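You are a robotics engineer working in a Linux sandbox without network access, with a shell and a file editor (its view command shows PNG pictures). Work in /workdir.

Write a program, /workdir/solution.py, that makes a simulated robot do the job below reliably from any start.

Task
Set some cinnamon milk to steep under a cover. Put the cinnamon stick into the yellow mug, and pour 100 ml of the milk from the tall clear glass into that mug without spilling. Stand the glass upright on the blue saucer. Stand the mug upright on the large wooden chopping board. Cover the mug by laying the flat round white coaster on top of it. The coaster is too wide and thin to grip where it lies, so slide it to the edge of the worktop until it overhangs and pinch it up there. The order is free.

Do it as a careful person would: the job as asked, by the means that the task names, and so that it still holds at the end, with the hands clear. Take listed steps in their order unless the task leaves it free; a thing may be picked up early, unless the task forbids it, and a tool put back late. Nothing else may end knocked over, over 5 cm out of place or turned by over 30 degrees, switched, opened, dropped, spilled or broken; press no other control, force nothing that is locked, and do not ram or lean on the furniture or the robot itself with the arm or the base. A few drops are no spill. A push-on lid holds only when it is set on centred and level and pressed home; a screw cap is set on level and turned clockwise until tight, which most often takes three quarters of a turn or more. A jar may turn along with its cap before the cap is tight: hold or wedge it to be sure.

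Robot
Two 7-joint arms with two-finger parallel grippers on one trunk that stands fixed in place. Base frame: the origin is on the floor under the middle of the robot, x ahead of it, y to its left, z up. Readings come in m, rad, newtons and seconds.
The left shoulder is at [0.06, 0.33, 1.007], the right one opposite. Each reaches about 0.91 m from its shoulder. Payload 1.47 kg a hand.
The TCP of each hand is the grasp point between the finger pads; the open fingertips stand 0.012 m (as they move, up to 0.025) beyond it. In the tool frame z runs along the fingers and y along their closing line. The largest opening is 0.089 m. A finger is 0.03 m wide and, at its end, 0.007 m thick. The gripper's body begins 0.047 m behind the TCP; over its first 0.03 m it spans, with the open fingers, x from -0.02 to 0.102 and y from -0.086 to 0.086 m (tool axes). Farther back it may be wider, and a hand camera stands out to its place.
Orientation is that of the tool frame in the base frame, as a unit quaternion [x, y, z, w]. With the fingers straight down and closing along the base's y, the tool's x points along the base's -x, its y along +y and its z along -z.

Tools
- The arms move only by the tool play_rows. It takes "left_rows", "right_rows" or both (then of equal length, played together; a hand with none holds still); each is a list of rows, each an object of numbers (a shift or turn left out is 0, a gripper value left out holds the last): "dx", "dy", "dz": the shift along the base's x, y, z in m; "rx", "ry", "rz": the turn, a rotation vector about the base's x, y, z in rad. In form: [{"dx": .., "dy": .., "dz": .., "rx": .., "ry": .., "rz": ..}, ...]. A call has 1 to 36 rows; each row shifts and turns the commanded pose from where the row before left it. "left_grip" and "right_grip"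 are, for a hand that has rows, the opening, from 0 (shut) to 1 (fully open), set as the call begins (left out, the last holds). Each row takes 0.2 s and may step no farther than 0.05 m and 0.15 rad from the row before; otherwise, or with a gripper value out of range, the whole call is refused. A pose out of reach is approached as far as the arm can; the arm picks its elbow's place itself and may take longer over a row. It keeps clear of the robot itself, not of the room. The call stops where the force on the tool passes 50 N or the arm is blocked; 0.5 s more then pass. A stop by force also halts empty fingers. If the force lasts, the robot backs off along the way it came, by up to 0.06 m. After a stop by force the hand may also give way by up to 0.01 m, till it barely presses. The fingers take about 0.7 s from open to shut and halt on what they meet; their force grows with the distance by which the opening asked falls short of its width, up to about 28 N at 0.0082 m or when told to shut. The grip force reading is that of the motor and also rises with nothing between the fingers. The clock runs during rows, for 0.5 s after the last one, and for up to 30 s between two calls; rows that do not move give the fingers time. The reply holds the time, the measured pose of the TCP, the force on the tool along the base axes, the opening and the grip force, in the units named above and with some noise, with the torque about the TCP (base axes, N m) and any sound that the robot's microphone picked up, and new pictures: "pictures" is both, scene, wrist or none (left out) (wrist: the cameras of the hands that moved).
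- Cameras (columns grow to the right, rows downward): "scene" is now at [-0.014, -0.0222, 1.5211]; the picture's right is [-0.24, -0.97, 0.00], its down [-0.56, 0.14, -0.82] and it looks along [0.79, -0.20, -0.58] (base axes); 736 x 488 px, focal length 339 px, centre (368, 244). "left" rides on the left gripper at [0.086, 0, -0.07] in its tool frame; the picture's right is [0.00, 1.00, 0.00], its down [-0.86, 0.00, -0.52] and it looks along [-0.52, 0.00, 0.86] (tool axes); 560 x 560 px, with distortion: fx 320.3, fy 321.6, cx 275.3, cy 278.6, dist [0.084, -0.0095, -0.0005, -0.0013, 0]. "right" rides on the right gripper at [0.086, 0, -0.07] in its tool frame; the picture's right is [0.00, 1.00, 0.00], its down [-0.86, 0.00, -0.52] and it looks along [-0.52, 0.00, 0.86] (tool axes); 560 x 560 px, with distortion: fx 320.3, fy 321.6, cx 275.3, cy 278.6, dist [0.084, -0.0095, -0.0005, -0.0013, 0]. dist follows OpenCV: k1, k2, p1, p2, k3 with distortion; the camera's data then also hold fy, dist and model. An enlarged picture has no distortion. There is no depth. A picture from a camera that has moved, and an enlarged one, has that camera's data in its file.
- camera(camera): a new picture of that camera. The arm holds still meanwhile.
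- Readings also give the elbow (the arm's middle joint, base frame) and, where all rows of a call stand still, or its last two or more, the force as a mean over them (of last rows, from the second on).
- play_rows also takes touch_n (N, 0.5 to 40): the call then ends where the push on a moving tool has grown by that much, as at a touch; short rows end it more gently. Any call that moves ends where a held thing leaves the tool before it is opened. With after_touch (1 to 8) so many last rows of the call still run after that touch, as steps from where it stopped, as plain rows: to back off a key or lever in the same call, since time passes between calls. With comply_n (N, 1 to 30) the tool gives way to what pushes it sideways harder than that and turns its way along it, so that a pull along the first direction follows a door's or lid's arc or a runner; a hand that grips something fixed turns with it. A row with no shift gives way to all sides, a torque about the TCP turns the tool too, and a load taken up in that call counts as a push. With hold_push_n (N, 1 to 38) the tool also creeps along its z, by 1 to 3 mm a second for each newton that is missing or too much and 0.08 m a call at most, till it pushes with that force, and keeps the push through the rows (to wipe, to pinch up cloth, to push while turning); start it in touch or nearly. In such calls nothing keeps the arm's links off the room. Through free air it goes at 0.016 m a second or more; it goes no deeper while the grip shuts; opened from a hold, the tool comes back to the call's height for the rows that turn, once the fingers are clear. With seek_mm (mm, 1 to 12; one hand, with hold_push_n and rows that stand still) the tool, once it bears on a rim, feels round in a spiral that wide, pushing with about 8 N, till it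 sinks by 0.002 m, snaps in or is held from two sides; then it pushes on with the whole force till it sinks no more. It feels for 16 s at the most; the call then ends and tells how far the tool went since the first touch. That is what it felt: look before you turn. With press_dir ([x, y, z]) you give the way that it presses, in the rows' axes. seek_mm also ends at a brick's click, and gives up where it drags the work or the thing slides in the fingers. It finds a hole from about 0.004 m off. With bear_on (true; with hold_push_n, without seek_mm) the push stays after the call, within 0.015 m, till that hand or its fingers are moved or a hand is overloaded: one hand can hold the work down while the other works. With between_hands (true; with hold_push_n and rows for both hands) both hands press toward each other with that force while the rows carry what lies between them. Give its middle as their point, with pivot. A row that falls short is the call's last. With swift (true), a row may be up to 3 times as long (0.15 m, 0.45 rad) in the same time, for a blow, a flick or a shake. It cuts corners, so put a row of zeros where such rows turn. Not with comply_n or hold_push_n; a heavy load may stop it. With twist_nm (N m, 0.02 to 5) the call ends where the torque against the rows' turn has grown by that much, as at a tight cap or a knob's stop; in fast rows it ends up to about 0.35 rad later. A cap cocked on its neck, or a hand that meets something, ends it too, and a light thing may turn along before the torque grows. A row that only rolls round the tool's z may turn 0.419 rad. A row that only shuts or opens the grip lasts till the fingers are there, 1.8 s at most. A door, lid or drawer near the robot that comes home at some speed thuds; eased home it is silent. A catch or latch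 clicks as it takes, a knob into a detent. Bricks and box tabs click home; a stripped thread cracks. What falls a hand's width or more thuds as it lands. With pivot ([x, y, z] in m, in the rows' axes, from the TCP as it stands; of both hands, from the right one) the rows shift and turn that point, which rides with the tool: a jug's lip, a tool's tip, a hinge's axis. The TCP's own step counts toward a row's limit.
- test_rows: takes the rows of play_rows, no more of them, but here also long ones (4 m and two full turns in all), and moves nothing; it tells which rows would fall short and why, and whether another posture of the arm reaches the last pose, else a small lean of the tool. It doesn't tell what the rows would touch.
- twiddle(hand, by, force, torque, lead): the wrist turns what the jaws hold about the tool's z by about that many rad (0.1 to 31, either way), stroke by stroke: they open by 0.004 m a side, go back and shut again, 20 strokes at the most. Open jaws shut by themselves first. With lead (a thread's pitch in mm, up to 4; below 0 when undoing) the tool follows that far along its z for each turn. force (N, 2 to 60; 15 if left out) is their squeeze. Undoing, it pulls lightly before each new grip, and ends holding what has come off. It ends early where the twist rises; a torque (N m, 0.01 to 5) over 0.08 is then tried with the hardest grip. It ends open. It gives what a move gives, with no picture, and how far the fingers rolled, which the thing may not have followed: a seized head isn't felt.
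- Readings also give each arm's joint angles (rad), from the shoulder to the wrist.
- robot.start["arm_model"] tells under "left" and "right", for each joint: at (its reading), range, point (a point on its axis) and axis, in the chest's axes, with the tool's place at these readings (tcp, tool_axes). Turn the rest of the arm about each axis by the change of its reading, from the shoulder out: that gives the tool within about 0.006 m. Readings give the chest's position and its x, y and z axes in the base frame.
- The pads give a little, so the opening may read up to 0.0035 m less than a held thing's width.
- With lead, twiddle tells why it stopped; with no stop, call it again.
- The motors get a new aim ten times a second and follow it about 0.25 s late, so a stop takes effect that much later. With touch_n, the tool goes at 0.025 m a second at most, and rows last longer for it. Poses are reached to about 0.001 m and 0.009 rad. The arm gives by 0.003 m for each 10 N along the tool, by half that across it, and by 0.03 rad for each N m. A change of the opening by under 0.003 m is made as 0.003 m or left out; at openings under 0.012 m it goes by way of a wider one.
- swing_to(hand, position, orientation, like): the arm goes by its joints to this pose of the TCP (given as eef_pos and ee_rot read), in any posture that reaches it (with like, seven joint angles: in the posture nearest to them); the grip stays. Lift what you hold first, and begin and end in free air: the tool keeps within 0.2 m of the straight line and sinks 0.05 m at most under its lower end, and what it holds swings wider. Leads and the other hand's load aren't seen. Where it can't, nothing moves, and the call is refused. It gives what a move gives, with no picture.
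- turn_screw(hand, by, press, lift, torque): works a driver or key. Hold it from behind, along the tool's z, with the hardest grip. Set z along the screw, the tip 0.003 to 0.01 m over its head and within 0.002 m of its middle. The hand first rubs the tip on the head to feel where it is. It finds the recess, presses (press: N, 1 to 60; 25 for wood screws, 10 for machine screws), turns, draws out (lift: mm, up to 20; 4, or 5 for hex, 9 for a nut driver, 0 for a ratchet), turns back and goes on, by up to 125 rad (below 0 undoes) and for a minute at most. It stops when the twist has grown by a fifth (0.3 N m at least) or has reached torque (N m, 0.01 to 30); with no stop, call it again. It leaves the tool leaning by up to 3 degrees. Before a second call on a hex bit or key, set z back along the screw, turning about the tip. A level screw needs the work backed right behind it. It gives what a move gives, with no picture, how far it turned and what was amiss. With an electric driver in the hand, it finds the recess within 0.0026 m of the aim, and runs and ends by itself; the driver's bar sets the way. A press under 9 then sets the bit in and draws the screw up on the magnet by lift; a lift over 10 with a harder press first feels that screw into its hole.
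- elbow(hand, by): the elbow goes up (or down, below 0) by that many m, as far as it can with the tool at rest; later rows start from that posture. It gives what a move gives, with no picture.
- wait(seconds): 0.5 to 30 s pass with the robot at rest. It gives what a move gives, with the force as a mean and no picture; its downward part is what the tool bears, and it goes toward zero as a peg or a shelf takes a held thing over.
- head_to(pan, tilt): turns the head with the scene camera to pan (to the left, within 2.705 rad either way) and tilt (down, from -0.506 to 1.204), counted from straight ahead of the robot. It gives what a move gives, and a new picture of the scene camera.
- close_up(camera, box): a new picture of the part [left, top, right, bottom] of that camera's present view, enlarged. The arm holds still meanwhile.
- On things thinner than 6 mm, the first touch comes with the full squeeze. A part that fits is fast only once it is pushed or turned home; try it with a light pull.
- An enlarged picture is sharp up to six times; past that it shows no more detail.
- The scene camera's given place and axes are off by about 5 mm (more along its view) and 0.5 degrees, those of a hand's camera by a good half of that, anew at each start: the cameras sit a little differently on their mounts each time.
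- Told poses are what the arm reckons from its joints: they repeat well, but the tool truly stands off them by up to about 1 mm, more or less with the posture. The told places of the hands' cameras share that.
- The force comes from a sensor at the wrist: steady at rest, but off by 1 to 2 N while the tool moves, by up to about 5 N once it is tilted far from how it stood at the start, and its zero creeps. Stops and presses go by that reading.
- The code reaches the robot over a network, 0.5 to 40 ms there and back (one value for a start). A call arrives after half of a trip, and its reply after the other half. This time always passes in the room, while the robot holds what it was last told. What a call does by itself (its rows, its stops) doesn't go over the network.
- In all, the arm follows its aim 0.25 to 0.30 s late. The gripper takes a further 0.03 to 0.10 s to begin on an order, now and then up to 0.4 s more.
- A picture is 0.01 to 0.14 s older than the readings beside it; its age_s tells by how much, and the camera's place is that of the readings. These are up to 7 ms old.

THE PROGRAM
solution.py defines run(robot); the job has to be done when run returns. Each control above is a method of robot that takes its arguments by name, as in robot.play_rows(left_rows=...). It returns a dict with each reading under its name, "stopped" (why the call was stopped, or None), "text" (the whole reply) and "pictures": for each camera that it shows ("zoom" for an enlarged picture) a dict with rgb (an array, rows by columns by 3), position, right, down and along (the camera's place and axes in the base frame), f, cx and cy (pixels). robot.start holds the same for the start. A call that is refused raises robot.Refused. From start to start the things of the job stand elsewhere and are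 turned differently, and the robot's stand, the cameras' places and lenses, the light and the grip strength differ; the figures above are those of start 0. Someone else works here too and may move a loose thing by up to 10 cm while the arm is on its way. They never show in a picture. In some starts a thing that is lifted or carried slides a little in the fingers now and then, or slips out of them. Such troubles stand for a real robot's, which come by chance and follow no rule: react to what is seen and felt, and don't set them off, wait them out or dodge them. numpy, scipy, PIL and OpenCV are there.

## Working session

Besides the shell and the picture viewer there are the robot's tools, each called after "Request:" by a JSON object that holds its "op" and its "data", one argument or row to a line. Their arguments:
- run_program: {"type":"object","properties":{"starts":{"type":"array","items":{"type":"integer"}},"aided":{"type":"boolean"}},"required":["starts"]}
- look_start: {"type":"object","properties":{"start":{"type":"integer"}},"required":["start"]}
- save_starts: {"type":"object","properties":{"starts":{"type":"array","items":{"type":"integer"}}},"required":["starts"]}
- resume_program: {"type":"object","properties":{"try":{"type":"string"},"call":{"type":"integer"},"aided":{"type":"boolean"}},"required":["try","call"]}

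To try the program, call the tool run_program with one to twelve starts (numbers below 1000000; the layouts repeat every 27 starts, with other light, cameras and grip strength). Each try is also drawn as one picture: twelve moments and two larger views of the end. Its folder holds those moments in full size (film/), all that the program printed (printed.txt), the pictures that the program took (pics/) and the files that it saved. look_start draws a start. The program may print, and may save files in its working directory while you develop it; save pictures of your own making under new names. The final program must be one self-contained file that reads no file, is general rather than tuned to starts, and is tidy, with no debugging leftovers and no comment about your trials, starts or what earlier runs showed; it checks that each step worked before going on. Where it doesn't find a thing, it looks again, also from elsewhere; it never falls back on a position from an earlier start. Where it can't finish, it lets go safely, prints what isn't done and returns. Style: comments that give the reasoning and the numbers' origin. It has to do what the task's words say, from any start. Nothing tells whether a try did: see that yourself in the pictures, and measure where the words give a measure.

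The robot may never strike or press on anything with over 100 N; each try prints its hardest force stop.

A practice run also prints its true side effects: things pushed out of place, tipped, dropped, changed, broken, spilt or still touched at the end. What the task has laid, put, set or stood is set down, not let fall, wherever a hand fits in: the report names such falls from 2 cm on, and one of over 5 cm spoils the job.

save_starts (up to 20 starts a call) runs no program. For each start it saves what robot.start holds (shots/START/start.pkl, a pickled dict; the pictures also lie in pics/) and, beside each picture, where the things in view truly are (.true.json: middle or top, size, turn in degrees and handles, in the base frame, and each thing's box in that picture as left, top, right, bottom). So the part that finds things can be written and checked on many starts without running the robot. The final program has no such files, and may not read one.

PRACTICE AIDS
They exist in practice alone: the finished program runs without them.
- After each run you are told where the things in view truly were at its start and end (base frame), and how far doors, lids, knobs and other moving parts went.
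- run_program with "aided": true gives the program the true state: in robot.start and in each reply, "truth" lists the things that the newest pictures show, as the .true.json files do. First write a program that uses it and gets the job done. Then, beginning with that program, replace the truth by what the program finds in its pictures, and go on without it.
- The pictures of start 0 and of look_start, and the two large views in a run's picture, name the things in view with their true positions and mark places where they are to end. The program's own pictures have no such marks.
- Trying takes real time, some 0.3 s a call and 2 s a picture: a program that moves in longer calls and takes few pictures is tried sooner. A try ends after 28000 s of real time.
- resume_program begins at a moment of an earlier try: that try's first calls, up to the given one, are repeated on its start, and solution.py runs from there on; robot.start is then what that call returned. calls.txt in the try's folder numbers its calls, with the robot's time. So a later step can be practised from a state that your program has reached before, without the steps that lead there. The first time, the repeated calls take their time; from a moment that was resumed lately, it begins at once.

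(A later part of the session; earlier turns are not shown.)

Request:
{"op": "run_program", "data": {
  "starts": [5,6,9,19,12,18],
  "aided": true
}}

```text
start 5: the program ran to its end; ended at 501 s after 259 calls; force stops 0; side effects: saucer was pushed out of place; picture: runs/031_start5/film.png
truly, at the start (base frame, m): cinnamon stick middle [0.54, 0.47, 0.915], turned -61.0 degrees; yellow mug middle [0.74, 0.268, 0.956], turned -51.0 degrees; tall glass middle [0.569, 0.67, 0.98], turned -107.0 degrees; saucer middle [0.29, 0.475, 0.919], turned 177.0 degrees; large chopping board top [0.919, 0.092, 0.928], turned 45.0 degrees; coaster middle [0.622, 0.198, 0.913], turned 45.0 degrees
truly, at the end (base frame, m): yellow mug middle [0.823, 0.033, 0.974], turned -84.0 degrees; large chopping board top [0.919, 0.092, 0.928], turned 45.0 degrees; coaster middle [0.818, 0.047, 1.024], turned 13.0 degrees
truly, parts that move: island top drawer slides from 0 (shut) to 430 (open) mm: 0 at the start, 0 to 0 on the way, 0 at the end; island cupboard door turns from 0 (shut) to 105 (open) degrees: 0 at the start, 0 to 0 on the way, 0 at the end
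Trouble: the glass has slid in the fingers.
Done: 103 ml of milk steep under the coaster.

start 6: the program crashed; ended at 124 s after 71 calls; force stops 0; side effects: yellow mug is still touched; picture: runs/031_start6/film.png
truly, at the start (base frame, m): cinnamon stick middle [0.711, -0.286, 0.915], turned -69.0 degrees; yellow mug middle [0.692, -0.409, 0.956], turned -45.0 degrees; tall glass middle [0.814, -0.016, 0.98], turned -87.0 degrees; saucer middle [0.755, -0.172, 0.919], turned -124.0 degrees; large chopping board top [0.446, -0.566, 0.928], turned -45.0 degrees; coaster middle [0.568, -0.231, 0.913], turned -56.0 degrees
truly, at the end (base frame, m): cinnamon stick middle [0.711, -0.286, 0.915], turned -69.0 degrees; yellow mug middle [0.679, -0.4, 0.956], turned -41.0 degrees; tall glass middle [0.814, -0.016, 0.98], turned -87.0 degrees; saucer middle [0.755, -0.172, 0.919], turned -124.0 degrees; large chopping board top [0.446, -0.566, 0.928], turned -45.0 degrees; coaster middle [0.568, -0.231, 0.913], turned -56.0 degrees; large chopping board middle [0.446, -0.566, 0.919], turned -45.0 degrees; woven basket middle [0.919, -0.565, 0.962], turned -12.0 degrees
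le "solution.py", line 2325, in run
    j=Job(robot); _job.append(j); j.do()
                                  ~~~~^^
  File "solution.py", line 2276, in do
    if not self.work():
           ~~~~~~~~~^^
  File "solution.py", line 2268, in work
    while steps < 8 and self.advance():
                        ~~~~~~~~~~~~^^
  File "solution.py", line 2255, in advance
    step()
    ~~~~^^
  File "solution.py", line 2009, in mug_to_board
    self.deliver(hand, "mug", self.moves.board_spots, "board", choice)
    ~~~~~~~~~~~~^^^^^^^^^^^^^^^^^^^^^^^^^^^^^^^^^^^^^^^^^^^^^^^^^^^^^^
  File "solution.py", line 2001, in deliver
    choice, aim = self.convey(hand, name, self.put_stages(name, spots()), choice, self.secure)
                  ~~~~~~~~~~~^^^^^^^^^^^^^^^^^^^^^^^^^^^^^^^^^^^^^^^^^^^^^^^^^^^^^^^^^^^^^^^^^
  File "solution.py", line 1969, in convey
    choice = check(hand, name, choice)
  File "solution.py", line 1927, in secure
    choice = self.regard(hand, name, choice)
  File "solution.py", line 1918, in regard
    seen = self.eyes.seat(hand, name, choice["grip"])
  File "solution.py", line 1643, in seat
    seated, share = seat_in_fingers(self.hand_views(hand)[1], name, grip)
                    ~~~~~~~~~~~~~~~^^^^^^^^^^^^^^^^^^^^^^^^^^^^^^^^^^^^^^
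  File "solution.py", line 1345, in seat_in_fingers
    best, share = max((snap(view, channel, rim, start, 20) for start in starts), key=lambda fit: fit[1])
                  ~~~^^^^^^^^^^^^^^^^^^^^^^^^^^^^^^^^^^^^^^^^^^^^^^^^^^^^^^^^^^^^^^^^^^^^^^^^^^^^^^^^^^^
  File "solution.py", line 1345, in <genexpr>
    best, share = max((snap(view, channel, rim, start, 20) for start in starts), key=lambda fit: fit[1])
                       ~~~~^^^^^^^^^^^^^^^^^^^^^^^^^^^^^^^
  File "solution.py", line 1296, in snap
    best = least_squares(lambda trial: weights * misses(trial), best, loss="cauchy", f_scale=reach / 3, x_scale="jac").x
           ~~~~~~~~~~~~~^^^^^^^^^^^^^^^^^^^^^^^^^^^^^^^^^^^^^^^^^^^^^^^^^^^^^^^^^^^^^^^^^^^^^^^^^^^^^^^^^^^^^^^^^^^^^^
    return func(*args, **kwargs)
    raise ValueError("Residuals are not finite in the initial point.")
ValueError: Residuals are not finite in the initial point.

start 9: the program ran to its end; ended at 514 s after 239 calls; force stops 0; side effects: none; picture: runs/031_start9/film.png
truly, at the start (base frame, m): cinnamon stick middle [0.654, 0.327, 0.915], turned 146.0 degrees; yellow mug middle [0.779, 0.2, 0.956], turned 0.0 degrees; tall glass middle [0.63, 0.449, 0.98], turned 127.0 degrees; saucer middle [0.672, 0.613, 0.919], turned -152.0 degrees; large chopping board top [0.715, -0.085, 0.928], turned 0.0 degrees; coaster middle [0.559, 0.194, 0.913], turned 148.0 degrees
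truly, at the end (base frame, m): yellow mug middle [0.636, -0.042, 0.974], turned -31.0 degrees; tall glass middle [0.674, 0.613, 0.986], turned 119.0 degrees; saucer middle [0.672, 0.613, 0.919], turned -152.0 degrees; coaster middle [0.618, -0.027, 1.024], turned 143.0 degrees
truly, parts that move: island top drawer slides from 0 (shut) to 430 (open) mm: 0 at the start, 0 to 0 on the way, 0 at the end; island cupboard door turns from 0 (shut) to 105 (open) degrees: 0 at the start, 0 to 0 on the way, 0 at the end
Done: 102 ml of milk steep under the coaster.

start 19: the program ran to its end; ended at 391 s after 199 calls; force stops 0; side effects: none; picture: runs/031_start19/film.png
truly, at the start (base frame, m): cinnamon stick middle [0.677, 0.446, 0.915], turned -91.0 degrees; yellow mug middle [0.726, 0.274, 0.956], turned -103.0 degrees; tall glass middle [0.617, 0.465, 0.98], turned -112.0 degrees; saucer middle [0.614, 0.627, 0.919], turned -109.0 degrees; large chopping board top [0.715, -0.035, 0.928], turned 0.0 degrees; coaster middle [0.553, 0.232, 0.913], turned -152.0 degrees
truly, at the end (base frame, m): yellow mug middle [0.598, 0.019, 0.974], turned 176.0 degrees; tall glass middle [0.619, 0.619, 0.986], turned -109.0 degrees; saucer middle [0.614, 0.627, 0.919], turned -109.0 degrees; coaster middle [0.617, 0.023, 1.024], turned 161.0 degrees
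truly, parts that move: island cupboard door turns from 0 (shut) to 105 (open) degrees: 0 at the start, 0 to 0 on the way, 0 at the end
Done: 102 ml of milk steep under the coaster.

start 12: the program ran to its end; ended at 460 s after 236 calls; force stops 0; side effects: none; picture: runs/031_start12/film.png
truly, at the start (base frame, m): cinnamon stick middle [0.521, 0.458, 0.915], turned 104.0 degrees; yellow mug middle [0.763, 0.338, 0.956], turned 45.0 degrees; tall glass middle [0.465, 0.608, 0.98], turned 101.0 degrees; saucer middle [0.327, 0.476, 0.919], turned -159.0 degrees; large chopping board top [0.919, 0.092, 0.928], turned 45.0 degrees; coaster middle [0.639, 0.168, 0.913], turned 33.0 degrees
truly, at the end (base frame, m): yellow mug middle [0.833, 0.054, 0.974], turned 20.0 degrees; large chopping board top [0.919, 0.092, 0.928], turned 45.0 degrees; coaster middle [0.814, 0.052, 1.024], turned -8.0 degrees
truly, parts that move: island top drawer slides from 0 (shut) to 430 (open) mm: 0 at the start, 0 to 0 on the way, 0 at the end; island cupboard door turns from 0 (shut) to 105 (open) degrees: 0 at the start, 0 to 0 on the way, 0 at the end
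Trouble: the glass has slid in the fingers.
Done: 109 ml of milk steep under the coaster.

start 18: the program ran to its end; ended at 341 s after 169 calls; force stops 0; side effects: none; picture: runs/031_start18/film.png
truly, at the start (base frame, m): cinnamon stick middle [0.724, -0.02, 0.915], turned -152.0 degrees; yellow mug middle [0.73, -0.331, 0.956], turned -81.0 degrees; tall glass middle [0.713, -0.16, 0.98], turned 20.0 degrees; saucer middle [0.56, -0.009, 0.919], turned 117.0 degrees; coaster middle [0.582, -0.274, 0.913], turned 6.0 degrees
truly, at the end (base frame, m): yellow mug middle [0.646, -0.602, 0.974], turned -115.0 degrees; tall glass middle [0.559, -0.012, 0.986], turned 28.0 degrees; saucer middle [0.56, -0.009, 0.919], turned 117.0 degrees; large chopping board top [0.715, -0.585, 0.928], turned 0.0 degrees; coaster middle [0.657, -0.581, 1.024], turned -17.0 degrees
truly, parts that move: island top drawer slides from 0 (shut) to 430 (open) mm: 0 at the start, 0 to 0 on the way, 0 at the end
Done: 109 ml of milk steep under the coaster.
```

```bash
cd /workdir; wc -l src/*.py; ls runs | tail -30; cat src/a_head.py src/b_geometry.py
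```

```text
    48 src/a_head.py
   114 src/b_geometry.py
   213 src/c_plan.py
   513 src/d_moves.py
   112 src/e1_view.py
   233 src/e2_find.py
   165 src/e3_fit.py
   245 src/e4_eyes.py
   104 src/f_body.py
   547 src/g_job.py
  2294 total
021_start4
022_start0
023_start4
024_start4
025_start0
025_start1
025_start2
025_start4
026_start11
026_start16
026_start20
026_start25
026_start7
027_start10
027_start2
027_start3
027_start5
027_start6
027_start7
027_start8
027_start9
028_start8
029_start8
030_start8
031_start12
031_start18
031_start19
031_start5
031_start6
031_start9
"""Cinnamon milk, set to steep under a cover.

The mug goes onto the board first, while it is empty. Then the stick goes in, 100 ml of milk are
poured, the glass is stood on the saucer, and the coaster is slid to the edge, pinched and laid on.

The head camera finds the things to about a centimetre, a hand camera again just before each is
used. Moves are chosen by a search over grips and arm postures against a model of the worktop.
Lengths are in m, angles in rad, volumes in ml, and places in the base frame.
"""
from collections import namedtuple
from functools import partial

import cv2
import numpy as np
from scipy.optimize import least_squares
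from scipy.spatial.transform import Rotation

DEG = np.pi / 180
UP = np.array([0.0, 0.0, 1.0])
HANDS = ("left", "right")
DOSE = 100.0

# The sizes of the kitchen's things, as measured in enlarged pictures.
TOP, TOP_THICKNESS, TOP_WIDTH = 0.91, 0.028, 1.18       # the worktop
BOARD_SIZE, BOARD_HEIGHT = (0.45, 0.32), 0.018
MUG_HEIGHT, MUG_RADIUS, MUG_INNER, MUG_FLOOR = 0.092, 0.041, 0.0355, 0.006
HANDLE_REACH, HANDLE_LOW, HANDLE_HIGH = 0.076, 0.012, 0.081
HANDLE_LINE = ((0.050, 0.074), (0.060, 0.074), (0.068, 0.068), (0.070, 0.056), (0.069, 0.044),
               (0.065, 0.033), (0.058, 0.025), (0.049, 0.020))     # its middle, as (reach, height)
GLASS_HEIGHT, GLASS_FOOT_RADIUS, GLASS_RADIUS = 0.140, 0.027, 0.032
GLASS_FLOOR, GLASS_BORE = 0.010, (0.025, 0.030)    # inner radius at the floor and at the rim
GLASS_SOLE, GLASS_LIP = 0.0255, 0.0285          # radii of the lines that its foot and rim show
SAUCER_RADIUS, SAUCER_HEIGHT, SAUCER_WELL = 0.065, 0.018, 0.005
COASTER_RADIUS, COASTER_HEIGHT = 0.066, 0.007
STICK_LENGTH, STICK_WIDTH, STICK_HEIGHT = 0.080, 0.012, 0.010

HEAD = np.array([0.0, 0.0, 1.51])               # about where the head's camera is
OPEN = 0.089                                    # the jaws' widest opening


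class Trouble(Exception):
    """A step did not go as planned; it may be tried again after a fresh look."""


class NoWay(Trouble):
    """Neither arm can begin a step as things stand; nothing has been moved."""


# ---------------------------------------------------------------------------------------------
# Geometry and kinematics
# ---------------------------------------------------------------------------------------------

def heading(angle):
    return np.array([np.cos(angle), np.sin(angle), 0.0])


def bearing(vector):
    return float(np.arctan2(vector[1], vector[0]))


def flat(vectors):
    """Length of the level part of a vector, or of many."""
    return np.hypot(vectors[..., 0], vectors[..., 1])


def at_height(point, z):
    return np.array([point[0], point[1], z])


def turn(vector):
    """Rotation matrices of rotation vectors."""
    return Rotation.from_rotvec(vector).as_matrix()


def turn_between(start, end):
    """Rotation vectors, about the base's axes, that carry one orientation into another."""
    return Rotation.from_matrix(end @ np.swapaxes(start, -1, -2)).as_rotvec()


def tool_frame(azimuth, pitch, roll=0.0):
    """Fingers pointing along an azimuth, pitched down; with no roll the camera is on top."""
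    z = heading(azimuth) * np.cos(pitch) - UP * np.sin(pitch)
    y = heading(azimuth - np.pi / 2)
    return turn(z * roll) @ np.column_stack([np.cross(y, z), y, z])


def circle(radius, z, count):
    angles = np.linspace(0, 2 * np.pi, count, endpoint=False)
    return np.column_stack([radius * np.cos(angles), radius * np.sin(angles), np.full(count, z)])


class Arm:
    """Kinematics of one arm from the robot's own model, for many postures at once."""

    def __init__(self, start, hand):
        model = start["arm_model"][hand]
        chest, chest_axes = np.array(start["chest position"]), np.array(start["chest axes"])
        axes = np.array(model["axis"]) @ chest_axes
        self.axes = axes / np.linalg.norm(axes, axis=1, keepdims=True)
        self.points = np.array(model["point"]) @ chest_axes + chest
        self.tcp = np.array(model["tcp"]) @ chest_axes + chest
        self.frame = (np.array(model["tool_axes"]) @ chest_axes).T
        self.readings = np.array(model["at"])
        self.low, self.high = np.array(model["range"]).T
        self.shoulder = self.points[1]
        self.sense = np.sign(self.axes[0, 2])       # the left arm's first joint turns clockwise
        self.skews = [np.cross(np.eye(3), axis) for axis in self.axes]

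    def forward(self, joints):
        """Tool places and frames, joint points and joint axes for postures of shape (n, 7)."""
        angles = (joints - self.readings)[:, :, None, None]
        sines, versines = np.sin(angles), 1 - np.cos(angles)
        rotation = np.broadcast_to(np.eye(3), (len(joints), 3, 3))
        point = np.broadcast_to(self.points[0], (len(joints), 3))
        links = np.diff(np.vstack([self.points, self.tcp]), axis=0)
        points, axes = [], []
        for j, skew in enumerate(self.skews):
            points.append(point)
            axes.append(rotation @ self.axes[j])
            rotation = rotation @ (np.eye(3) + sines[:, j] * skew + versines[:, j] * (skew @ skew))
            point = point + rotation @ links[j]
        return point, rotation @ self.frame, np.stack(points, 1), np.stack(axes, 1)

    def approach(self, joints, places, frames, rounds, damping=1e-5):
        """Least joint motion toward tool poses, which is how play_rows steers the arm.

        Returns the postures, the error left, and how far each is from a singular posture.
        """
        for remaining in range(rounds, -1, -1):
            place, frame, points, axes = self.forward(joints)
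            error = np.hstack([places - place, np.cross(frame, frames, axis=1).sum(2) / 2])
            jacobian = np.concatenate([np.cross(axes, place[:, None] - points), axes], 2)
            gram = np.swapaxes(jacobian, 1, 2) @ jacobian
            if remaining:
                pull = np.linalg.solve(gram + damping * np.eye(6), error[..., None])
                step = (jacobian @ pull)[..., 0]
                step /= np.maximum(1, np.abs(step).max(1, keepdims=True) / 0.6)
                joints = np.clip(joints + step, self.low, self.high)
        reversed_frame = (frame * frames).sum((1, 2)) < 0
        miss = np.abs(error).max(1) + reversed_frame
        return joints, miss, np.sqrt(np.abs(np.linalg.det(gram)))

    def postures(self, places, frames):
        """Distinct postures for each tool pose, as (index of the pose, joints)."""
        # Seeds: the elbow above the arm's line or to either side of it, times the wrist's bends.
        seeds = np.array([[swivel, 0.3, -1.4 * swivel, 1.7, twist, bend, roll]
                          for swivel in (-0.7, 0.0, 0.7)
                          for twist, bend in ((0, 1.2), (0, -0.9), (2.0, 1.2), (-2.0, 1.2))
                          for roll in (-1.6, 1.6)])
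        index = np.repeat(np.arange(len(places)), len(seeds))
        joints = np.tile(seeds, (len(places), 1))
        wrists = (places - 0.25 * frames[:, :, 2] - self.shoulder)[index]
        joints[:, 0] += self.sense * np.arctan2(wrists[:, 1], wrists[:, 0])
        joints, _, _ = self.approach(joints, places[index], frames[index], 14, damping=5e-3)
        joints, miss, _ = self.approach(joints, places[index], frames[index], 4)
        reached = miss < 1e-3
        index, joints = index[reached], joints[reached]
        _, first = np.unique(np.column_stack([index, np.round(joints / 0.6)]), axis=0,
                             return_index=True)
        return index[first], joints[first]
```

```bash
cd /workdir; cat src/e3_fit.py
```

```text
# ---------------------------------------------------------------------------------------------
# Fitting outlines to the fingers and to what they hold; these views are in the tool's frame
# ---------------------------------------------------------------------------------------------

def search_grid(score, start, reaches, rounds, count=7):
    """The parameters that score highest, by ever finer grids; score also gets the grid's pitch."""
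    best, reaches = np.array(start, float), np.array(reaches, float)
    unit = np.stack(np.meshgrid(*[np.linspace(-1, 1, count if reach else 1) for reach in reaches]), -1)
    for _ in range(rounds):
        trials = best + unit.reshape(-1, len(best)) * reaches
        values = score(trials, 2 * reaches[0] / (count - 1))
        best, reaches = trials[np.argmax(values)], reaches * 3 / (count - 1)
    return best, float(values.max())


def camera_shift(view):
    """How far a hand's camera is off its told place, from the outline of its open fingers.

    The view is in the tool's frame. Returns the shift and how well the outline fits, up to 1.
    """
    # The corners of one finger as the camera sees them: along its back, over the tip, down the pad.
    corners = np.array([(0.015, 0.0062, -0.002), (0.015, 0.0062, 0.012), (0.015, 0.0010, 0.012),
                        (0.012, 0.0, 0.012), (-0.013, 0.0, 0.012), (-0.015, 0.0, 0.010),
                        (-0.015, 0.0, -0.020)]) + (0, OPEN / 2, 0)
    shares = np.linspace(0.15, 0.85, 8)[:, None]
    lines = np.array([corners[i] + shares * (corners[i + 1] - corners[i]) for i in (0, 1, 3, 5)])
    lines = np.concatenate([lines, lines[:, ::-1] * (1, -1, 1)])
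    way = np.gradient(view.project(lines), axis=1)
    outward = (way[..., ::-1] * (-1, 1) / np.linalg.norm(way, axis=-1, keepdims=True)).reshape(-1, 2)
    grey = view.rgb.mean(-1)
    # Anything well lighter than the black fingers counts alike as background.
    light = ramp(grey, *(np.percentile(grey, 90) * np.array([0.2, 0.5])))

    def score(shifts, pitch):
        pixels = view.project(lines.reshape(-1, 3) - (shifts @ view.axes)[:, None])
        blur = max(1.0, 0.5 * pitch * view.focal[0] / 0.11)
        smooth = cv2.GaussianBlur(light, (0, 0), blur)
        return (view.sample(smooth, pixels + blur * outward) - view.sample(smooth, pixels - blur * outward)).mean(1)

    shift, value = search_grid(score, np.zeros(3), np.full(3, 0.012), 8)
    return shift, value / 0.6


def snap(view, channel, outline, start, step):
    """The parameters that lay an outline on the nearest steps of a channel, and the share that fits.

    The channel rises by "step" or more toward the outline's right, as one walks along it.
    """
    channel, best = cv2.GaussianBlur(channel, (0, 0), 1.0), np.array(start, float)
    for reach in (12, 6, 3):
        pixels = view.project(outline(best))
        way = np.gradient(pixels, axis=-2)
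        across = (way[..., ::-1] * (-1, 1) / np.linalg.norm(way, axis=-1, keepdims=True)).reshape(-1, 2)
        pixels, offsets = pixels.reshape(-1, 2), np.linspace(-reach, reach, 8 * reach + 1)
        probes = pixels[:, None] + offsets[:, None] * across[:, None]
        rises = view.sample(channel, probes + 1.5 * across[:, None]) - view.sample(channel, probes - 1.5 * across[:, None])
        targets = probes[np.arange(len(probes)), rises.argmax(1)]
        weights = ramp(rises.max(1), 0.3 * step, step) * view.shows(targets)

        def misses(trial):
            return ((view.project(outline(trial)).reshape(-1, 2) - targets) * across).sum(1)

        best = least_squares(lambda trial: weights * misses(trial), best, loss="cauchy", f_scale=reach / 3, x_scale="jac").x
    return best, float(np.mean(weights * (np.abs(misses(best)) < 1.5)))


def best_line(view, lines, labels):
    """Of closely spaced lines, the label of the one that an edge runs along, and the match, up to 1.

    A line is made of arcs that all have to match; the array's shape is (lines, arcs, points, 3).
    """
    # Milk differs most from the worktop, the board and the mug in the blue channel.
    slopes = edges(np.log(view.rgb[..., 2] + 12), view.clear > 0, 0.005)
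    pixels = view.project(lines)
    way = np.gradient(pixels, axis=-2)
    way = way[..., ::-1] / np.linalg.norm(way, axis=-1, keepdims=True)
    slopes = view.sample(slopes, pixels)
    match = (((slopes ** 2).sum(-1) - 2 * (slopes * way).sum(-1) ** 2) * view.shows(pixels)).mean(2)
    match = np.maximum(match, 0).prod(1) ** (1 / lines.shape[1])
    near = np.abs(np.arange(len(match)) - np.argmax(match)) < 20
    weight = np.maximum(match - 0.7 * match.max(), 0) * near
    return float(np.average(labels, weights=weight + 1e-12)), float(match.max())


def seat_in_fingers(view, name, grip):
    """A held vessel's grip as its rim shows it, and how much of the rim fits, up to 1.

    The view is in the tool's frame. Between flat pads a thing can only shift along them and turn
    about their closing line.
    """
    radius, height = (MUG_INNER, MUG_HEIGHT) if name == "mug" else (GLASS_LIP, GLASS_HEIGHT)
    centre = grip.foot + grip.frame[:, 2] * height
    ring = circle(1.0, 0.0, 80) @ grip.frame.T

    def rim(trials, size=radius):
        return size * ring @ np.swapaxes(turn(trials[..., 3:] * (0, 1, 0)), -1, -2) + centre + trials[..., None, :3]

    # The mug's rim is a yellow line; the glass's mirrors the dark gripper. Neither is 25 px wide.
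    if name == "mug":
        channel = np.minimum(np.minimum(view.rgb[..., 0], view.rgb[..., 1]) - view.rgb[..., 2], 70)
    else:
        channel = -view.rgb.mean(-1)
    line = ramp(cv2.morphologyEx(cv2.GaussianBlur(channel, (0, 0), 1.0), cv2.MORPH_TOPHAT, np.ones((25, 25))), 10, 60)

    def score(trials, pitch):
        pixels = view.project(rim(trials, radius + 0.001))
        blur = max(3.0, 0.4 * pitch * view.focal[0] / 0.09)
        return (view.sample(cv2.GaussianBlur(line, (0, 0), blur), pixels) * view.shows(pixels)).mean(1)

    starts = [np.zeros(4)] + [search_grid(score, np.zeros(4), (reach, 0, reach, 10 * reach), 4, 11)[0]
                              for reach in (0.008, 0.045)]
    best, share = max((snap(view, channel, rim, start, 20) for start in starts), key=lambda fit: fit[1])
    tilt = best[3]
    if name == "glass":
        # The rim's facets leave the tilt unsure by 3 degrees; the near edge of the foot settles it.
        tilts = tilt + np.arange(-6, 6, 0.1) * DEG
        sole = circle(GLASS_SOLE, -height, 80)[24:57] @ grip.frame.T
        soles = sole @ np.swapaxes(turn(np.outer(tilts, (0, 1, 0))), 1, 2) + centre + best[:3]
        found, match = best_line(view, soles[:, None], tilts)
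        tilt, unsure = (found, 1.5 * DEG) if match > 0.45 else (tilt, 3.5 * DEG)
        tilt *= abs(tilt) > unsure
    frame = turn((0, tilt, 0)) @ grip.frame
    return grip._replace(foot=centre + best[:3] - frame[:, 2] * height, frame=frame), share


def bore(z):
    return np.interp(z, (GLASS_FLOOR, GLASS_HEIGHT), GLASS_BORE)


def volume_under(level, tilt):
    """The glass's content up to a level surface that crosses its axis at a height, summed in slices."""
    z = np.linspace(GLASS_FLOOR, GLASS_HEIGHT, 400)
    cut = np.clip((z - level) / (bore(z) * max(np.tan(tilt), 0.02)), -1, 1)
    return 1e6 * (GLASS_HEIGHT - GLASS_FLOOR) * np.mean(bore(z) ** 2 * (np.arccos(cut) - cut * np.sqrt(1 - cut ** 2)))


def level_of(volume):
    levels = np.linspace(GLASS_FLOOR, GLASS_HEIGHT, 27)
    return float(np.interp(volume, [volume_under(level, 0.0) for level in levels], levels))


def volume_kept(tilt):
    """What stays in the tipped glass, level with its lip."""
    return volume_under(GLASS_HEIGHT - GLASS_BORE[1] * np.tan(tilt), tilt)


def tilt_that_keeps(volume):
    """Milk stops running while it still stands a little over the lip; the gauge gives by how much."""
    tilts = np.linspace(MOST_TILT, 0.0, 177)
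    level = np.interp(volume, [volume_kept(tilt) for tilt in tilts], tilts)
    return float(min(level + np.interp(volume, (30, 80), (0.5, 1.5)) * DEG, MOST_TILT))


def milk_in_glass(view, foot):
    """The volume in a standing glass, and how well its rim and the milk's edge show, up to 1."""
    # The rim gives the glass's place as this very picture has it, whatever the camera's error.
    rim = circle(GLASS_BORE[1] - 0.0005, GLASS_HEIGHT, 80)
    foot, share = snap(view, -view.rgb.mean(-1), lambda trial: trial + rim, foot, 20)
    # The surface's far and near thirds; its sides run along the wall's outline at any level.
    angles = bearing(foot - view.position) + np.array([[0.0], [np.pi]]) + np.linspace(-60, 60, 50) * DEG
    arcs = np.stack([np.cos(angles), np.sin(angles), 0 * angles], -1)
    levels = np.arange(GLASS_FLOOR, GLASS_HEIGHT - 0.015, 0.0002)
    z = levels[:, None, None, None]
    level, match = best_line(view, foot + bore(z) * arcs + z * UP, levels)
    return volume_under(level, 0.0), min(share, match)
```

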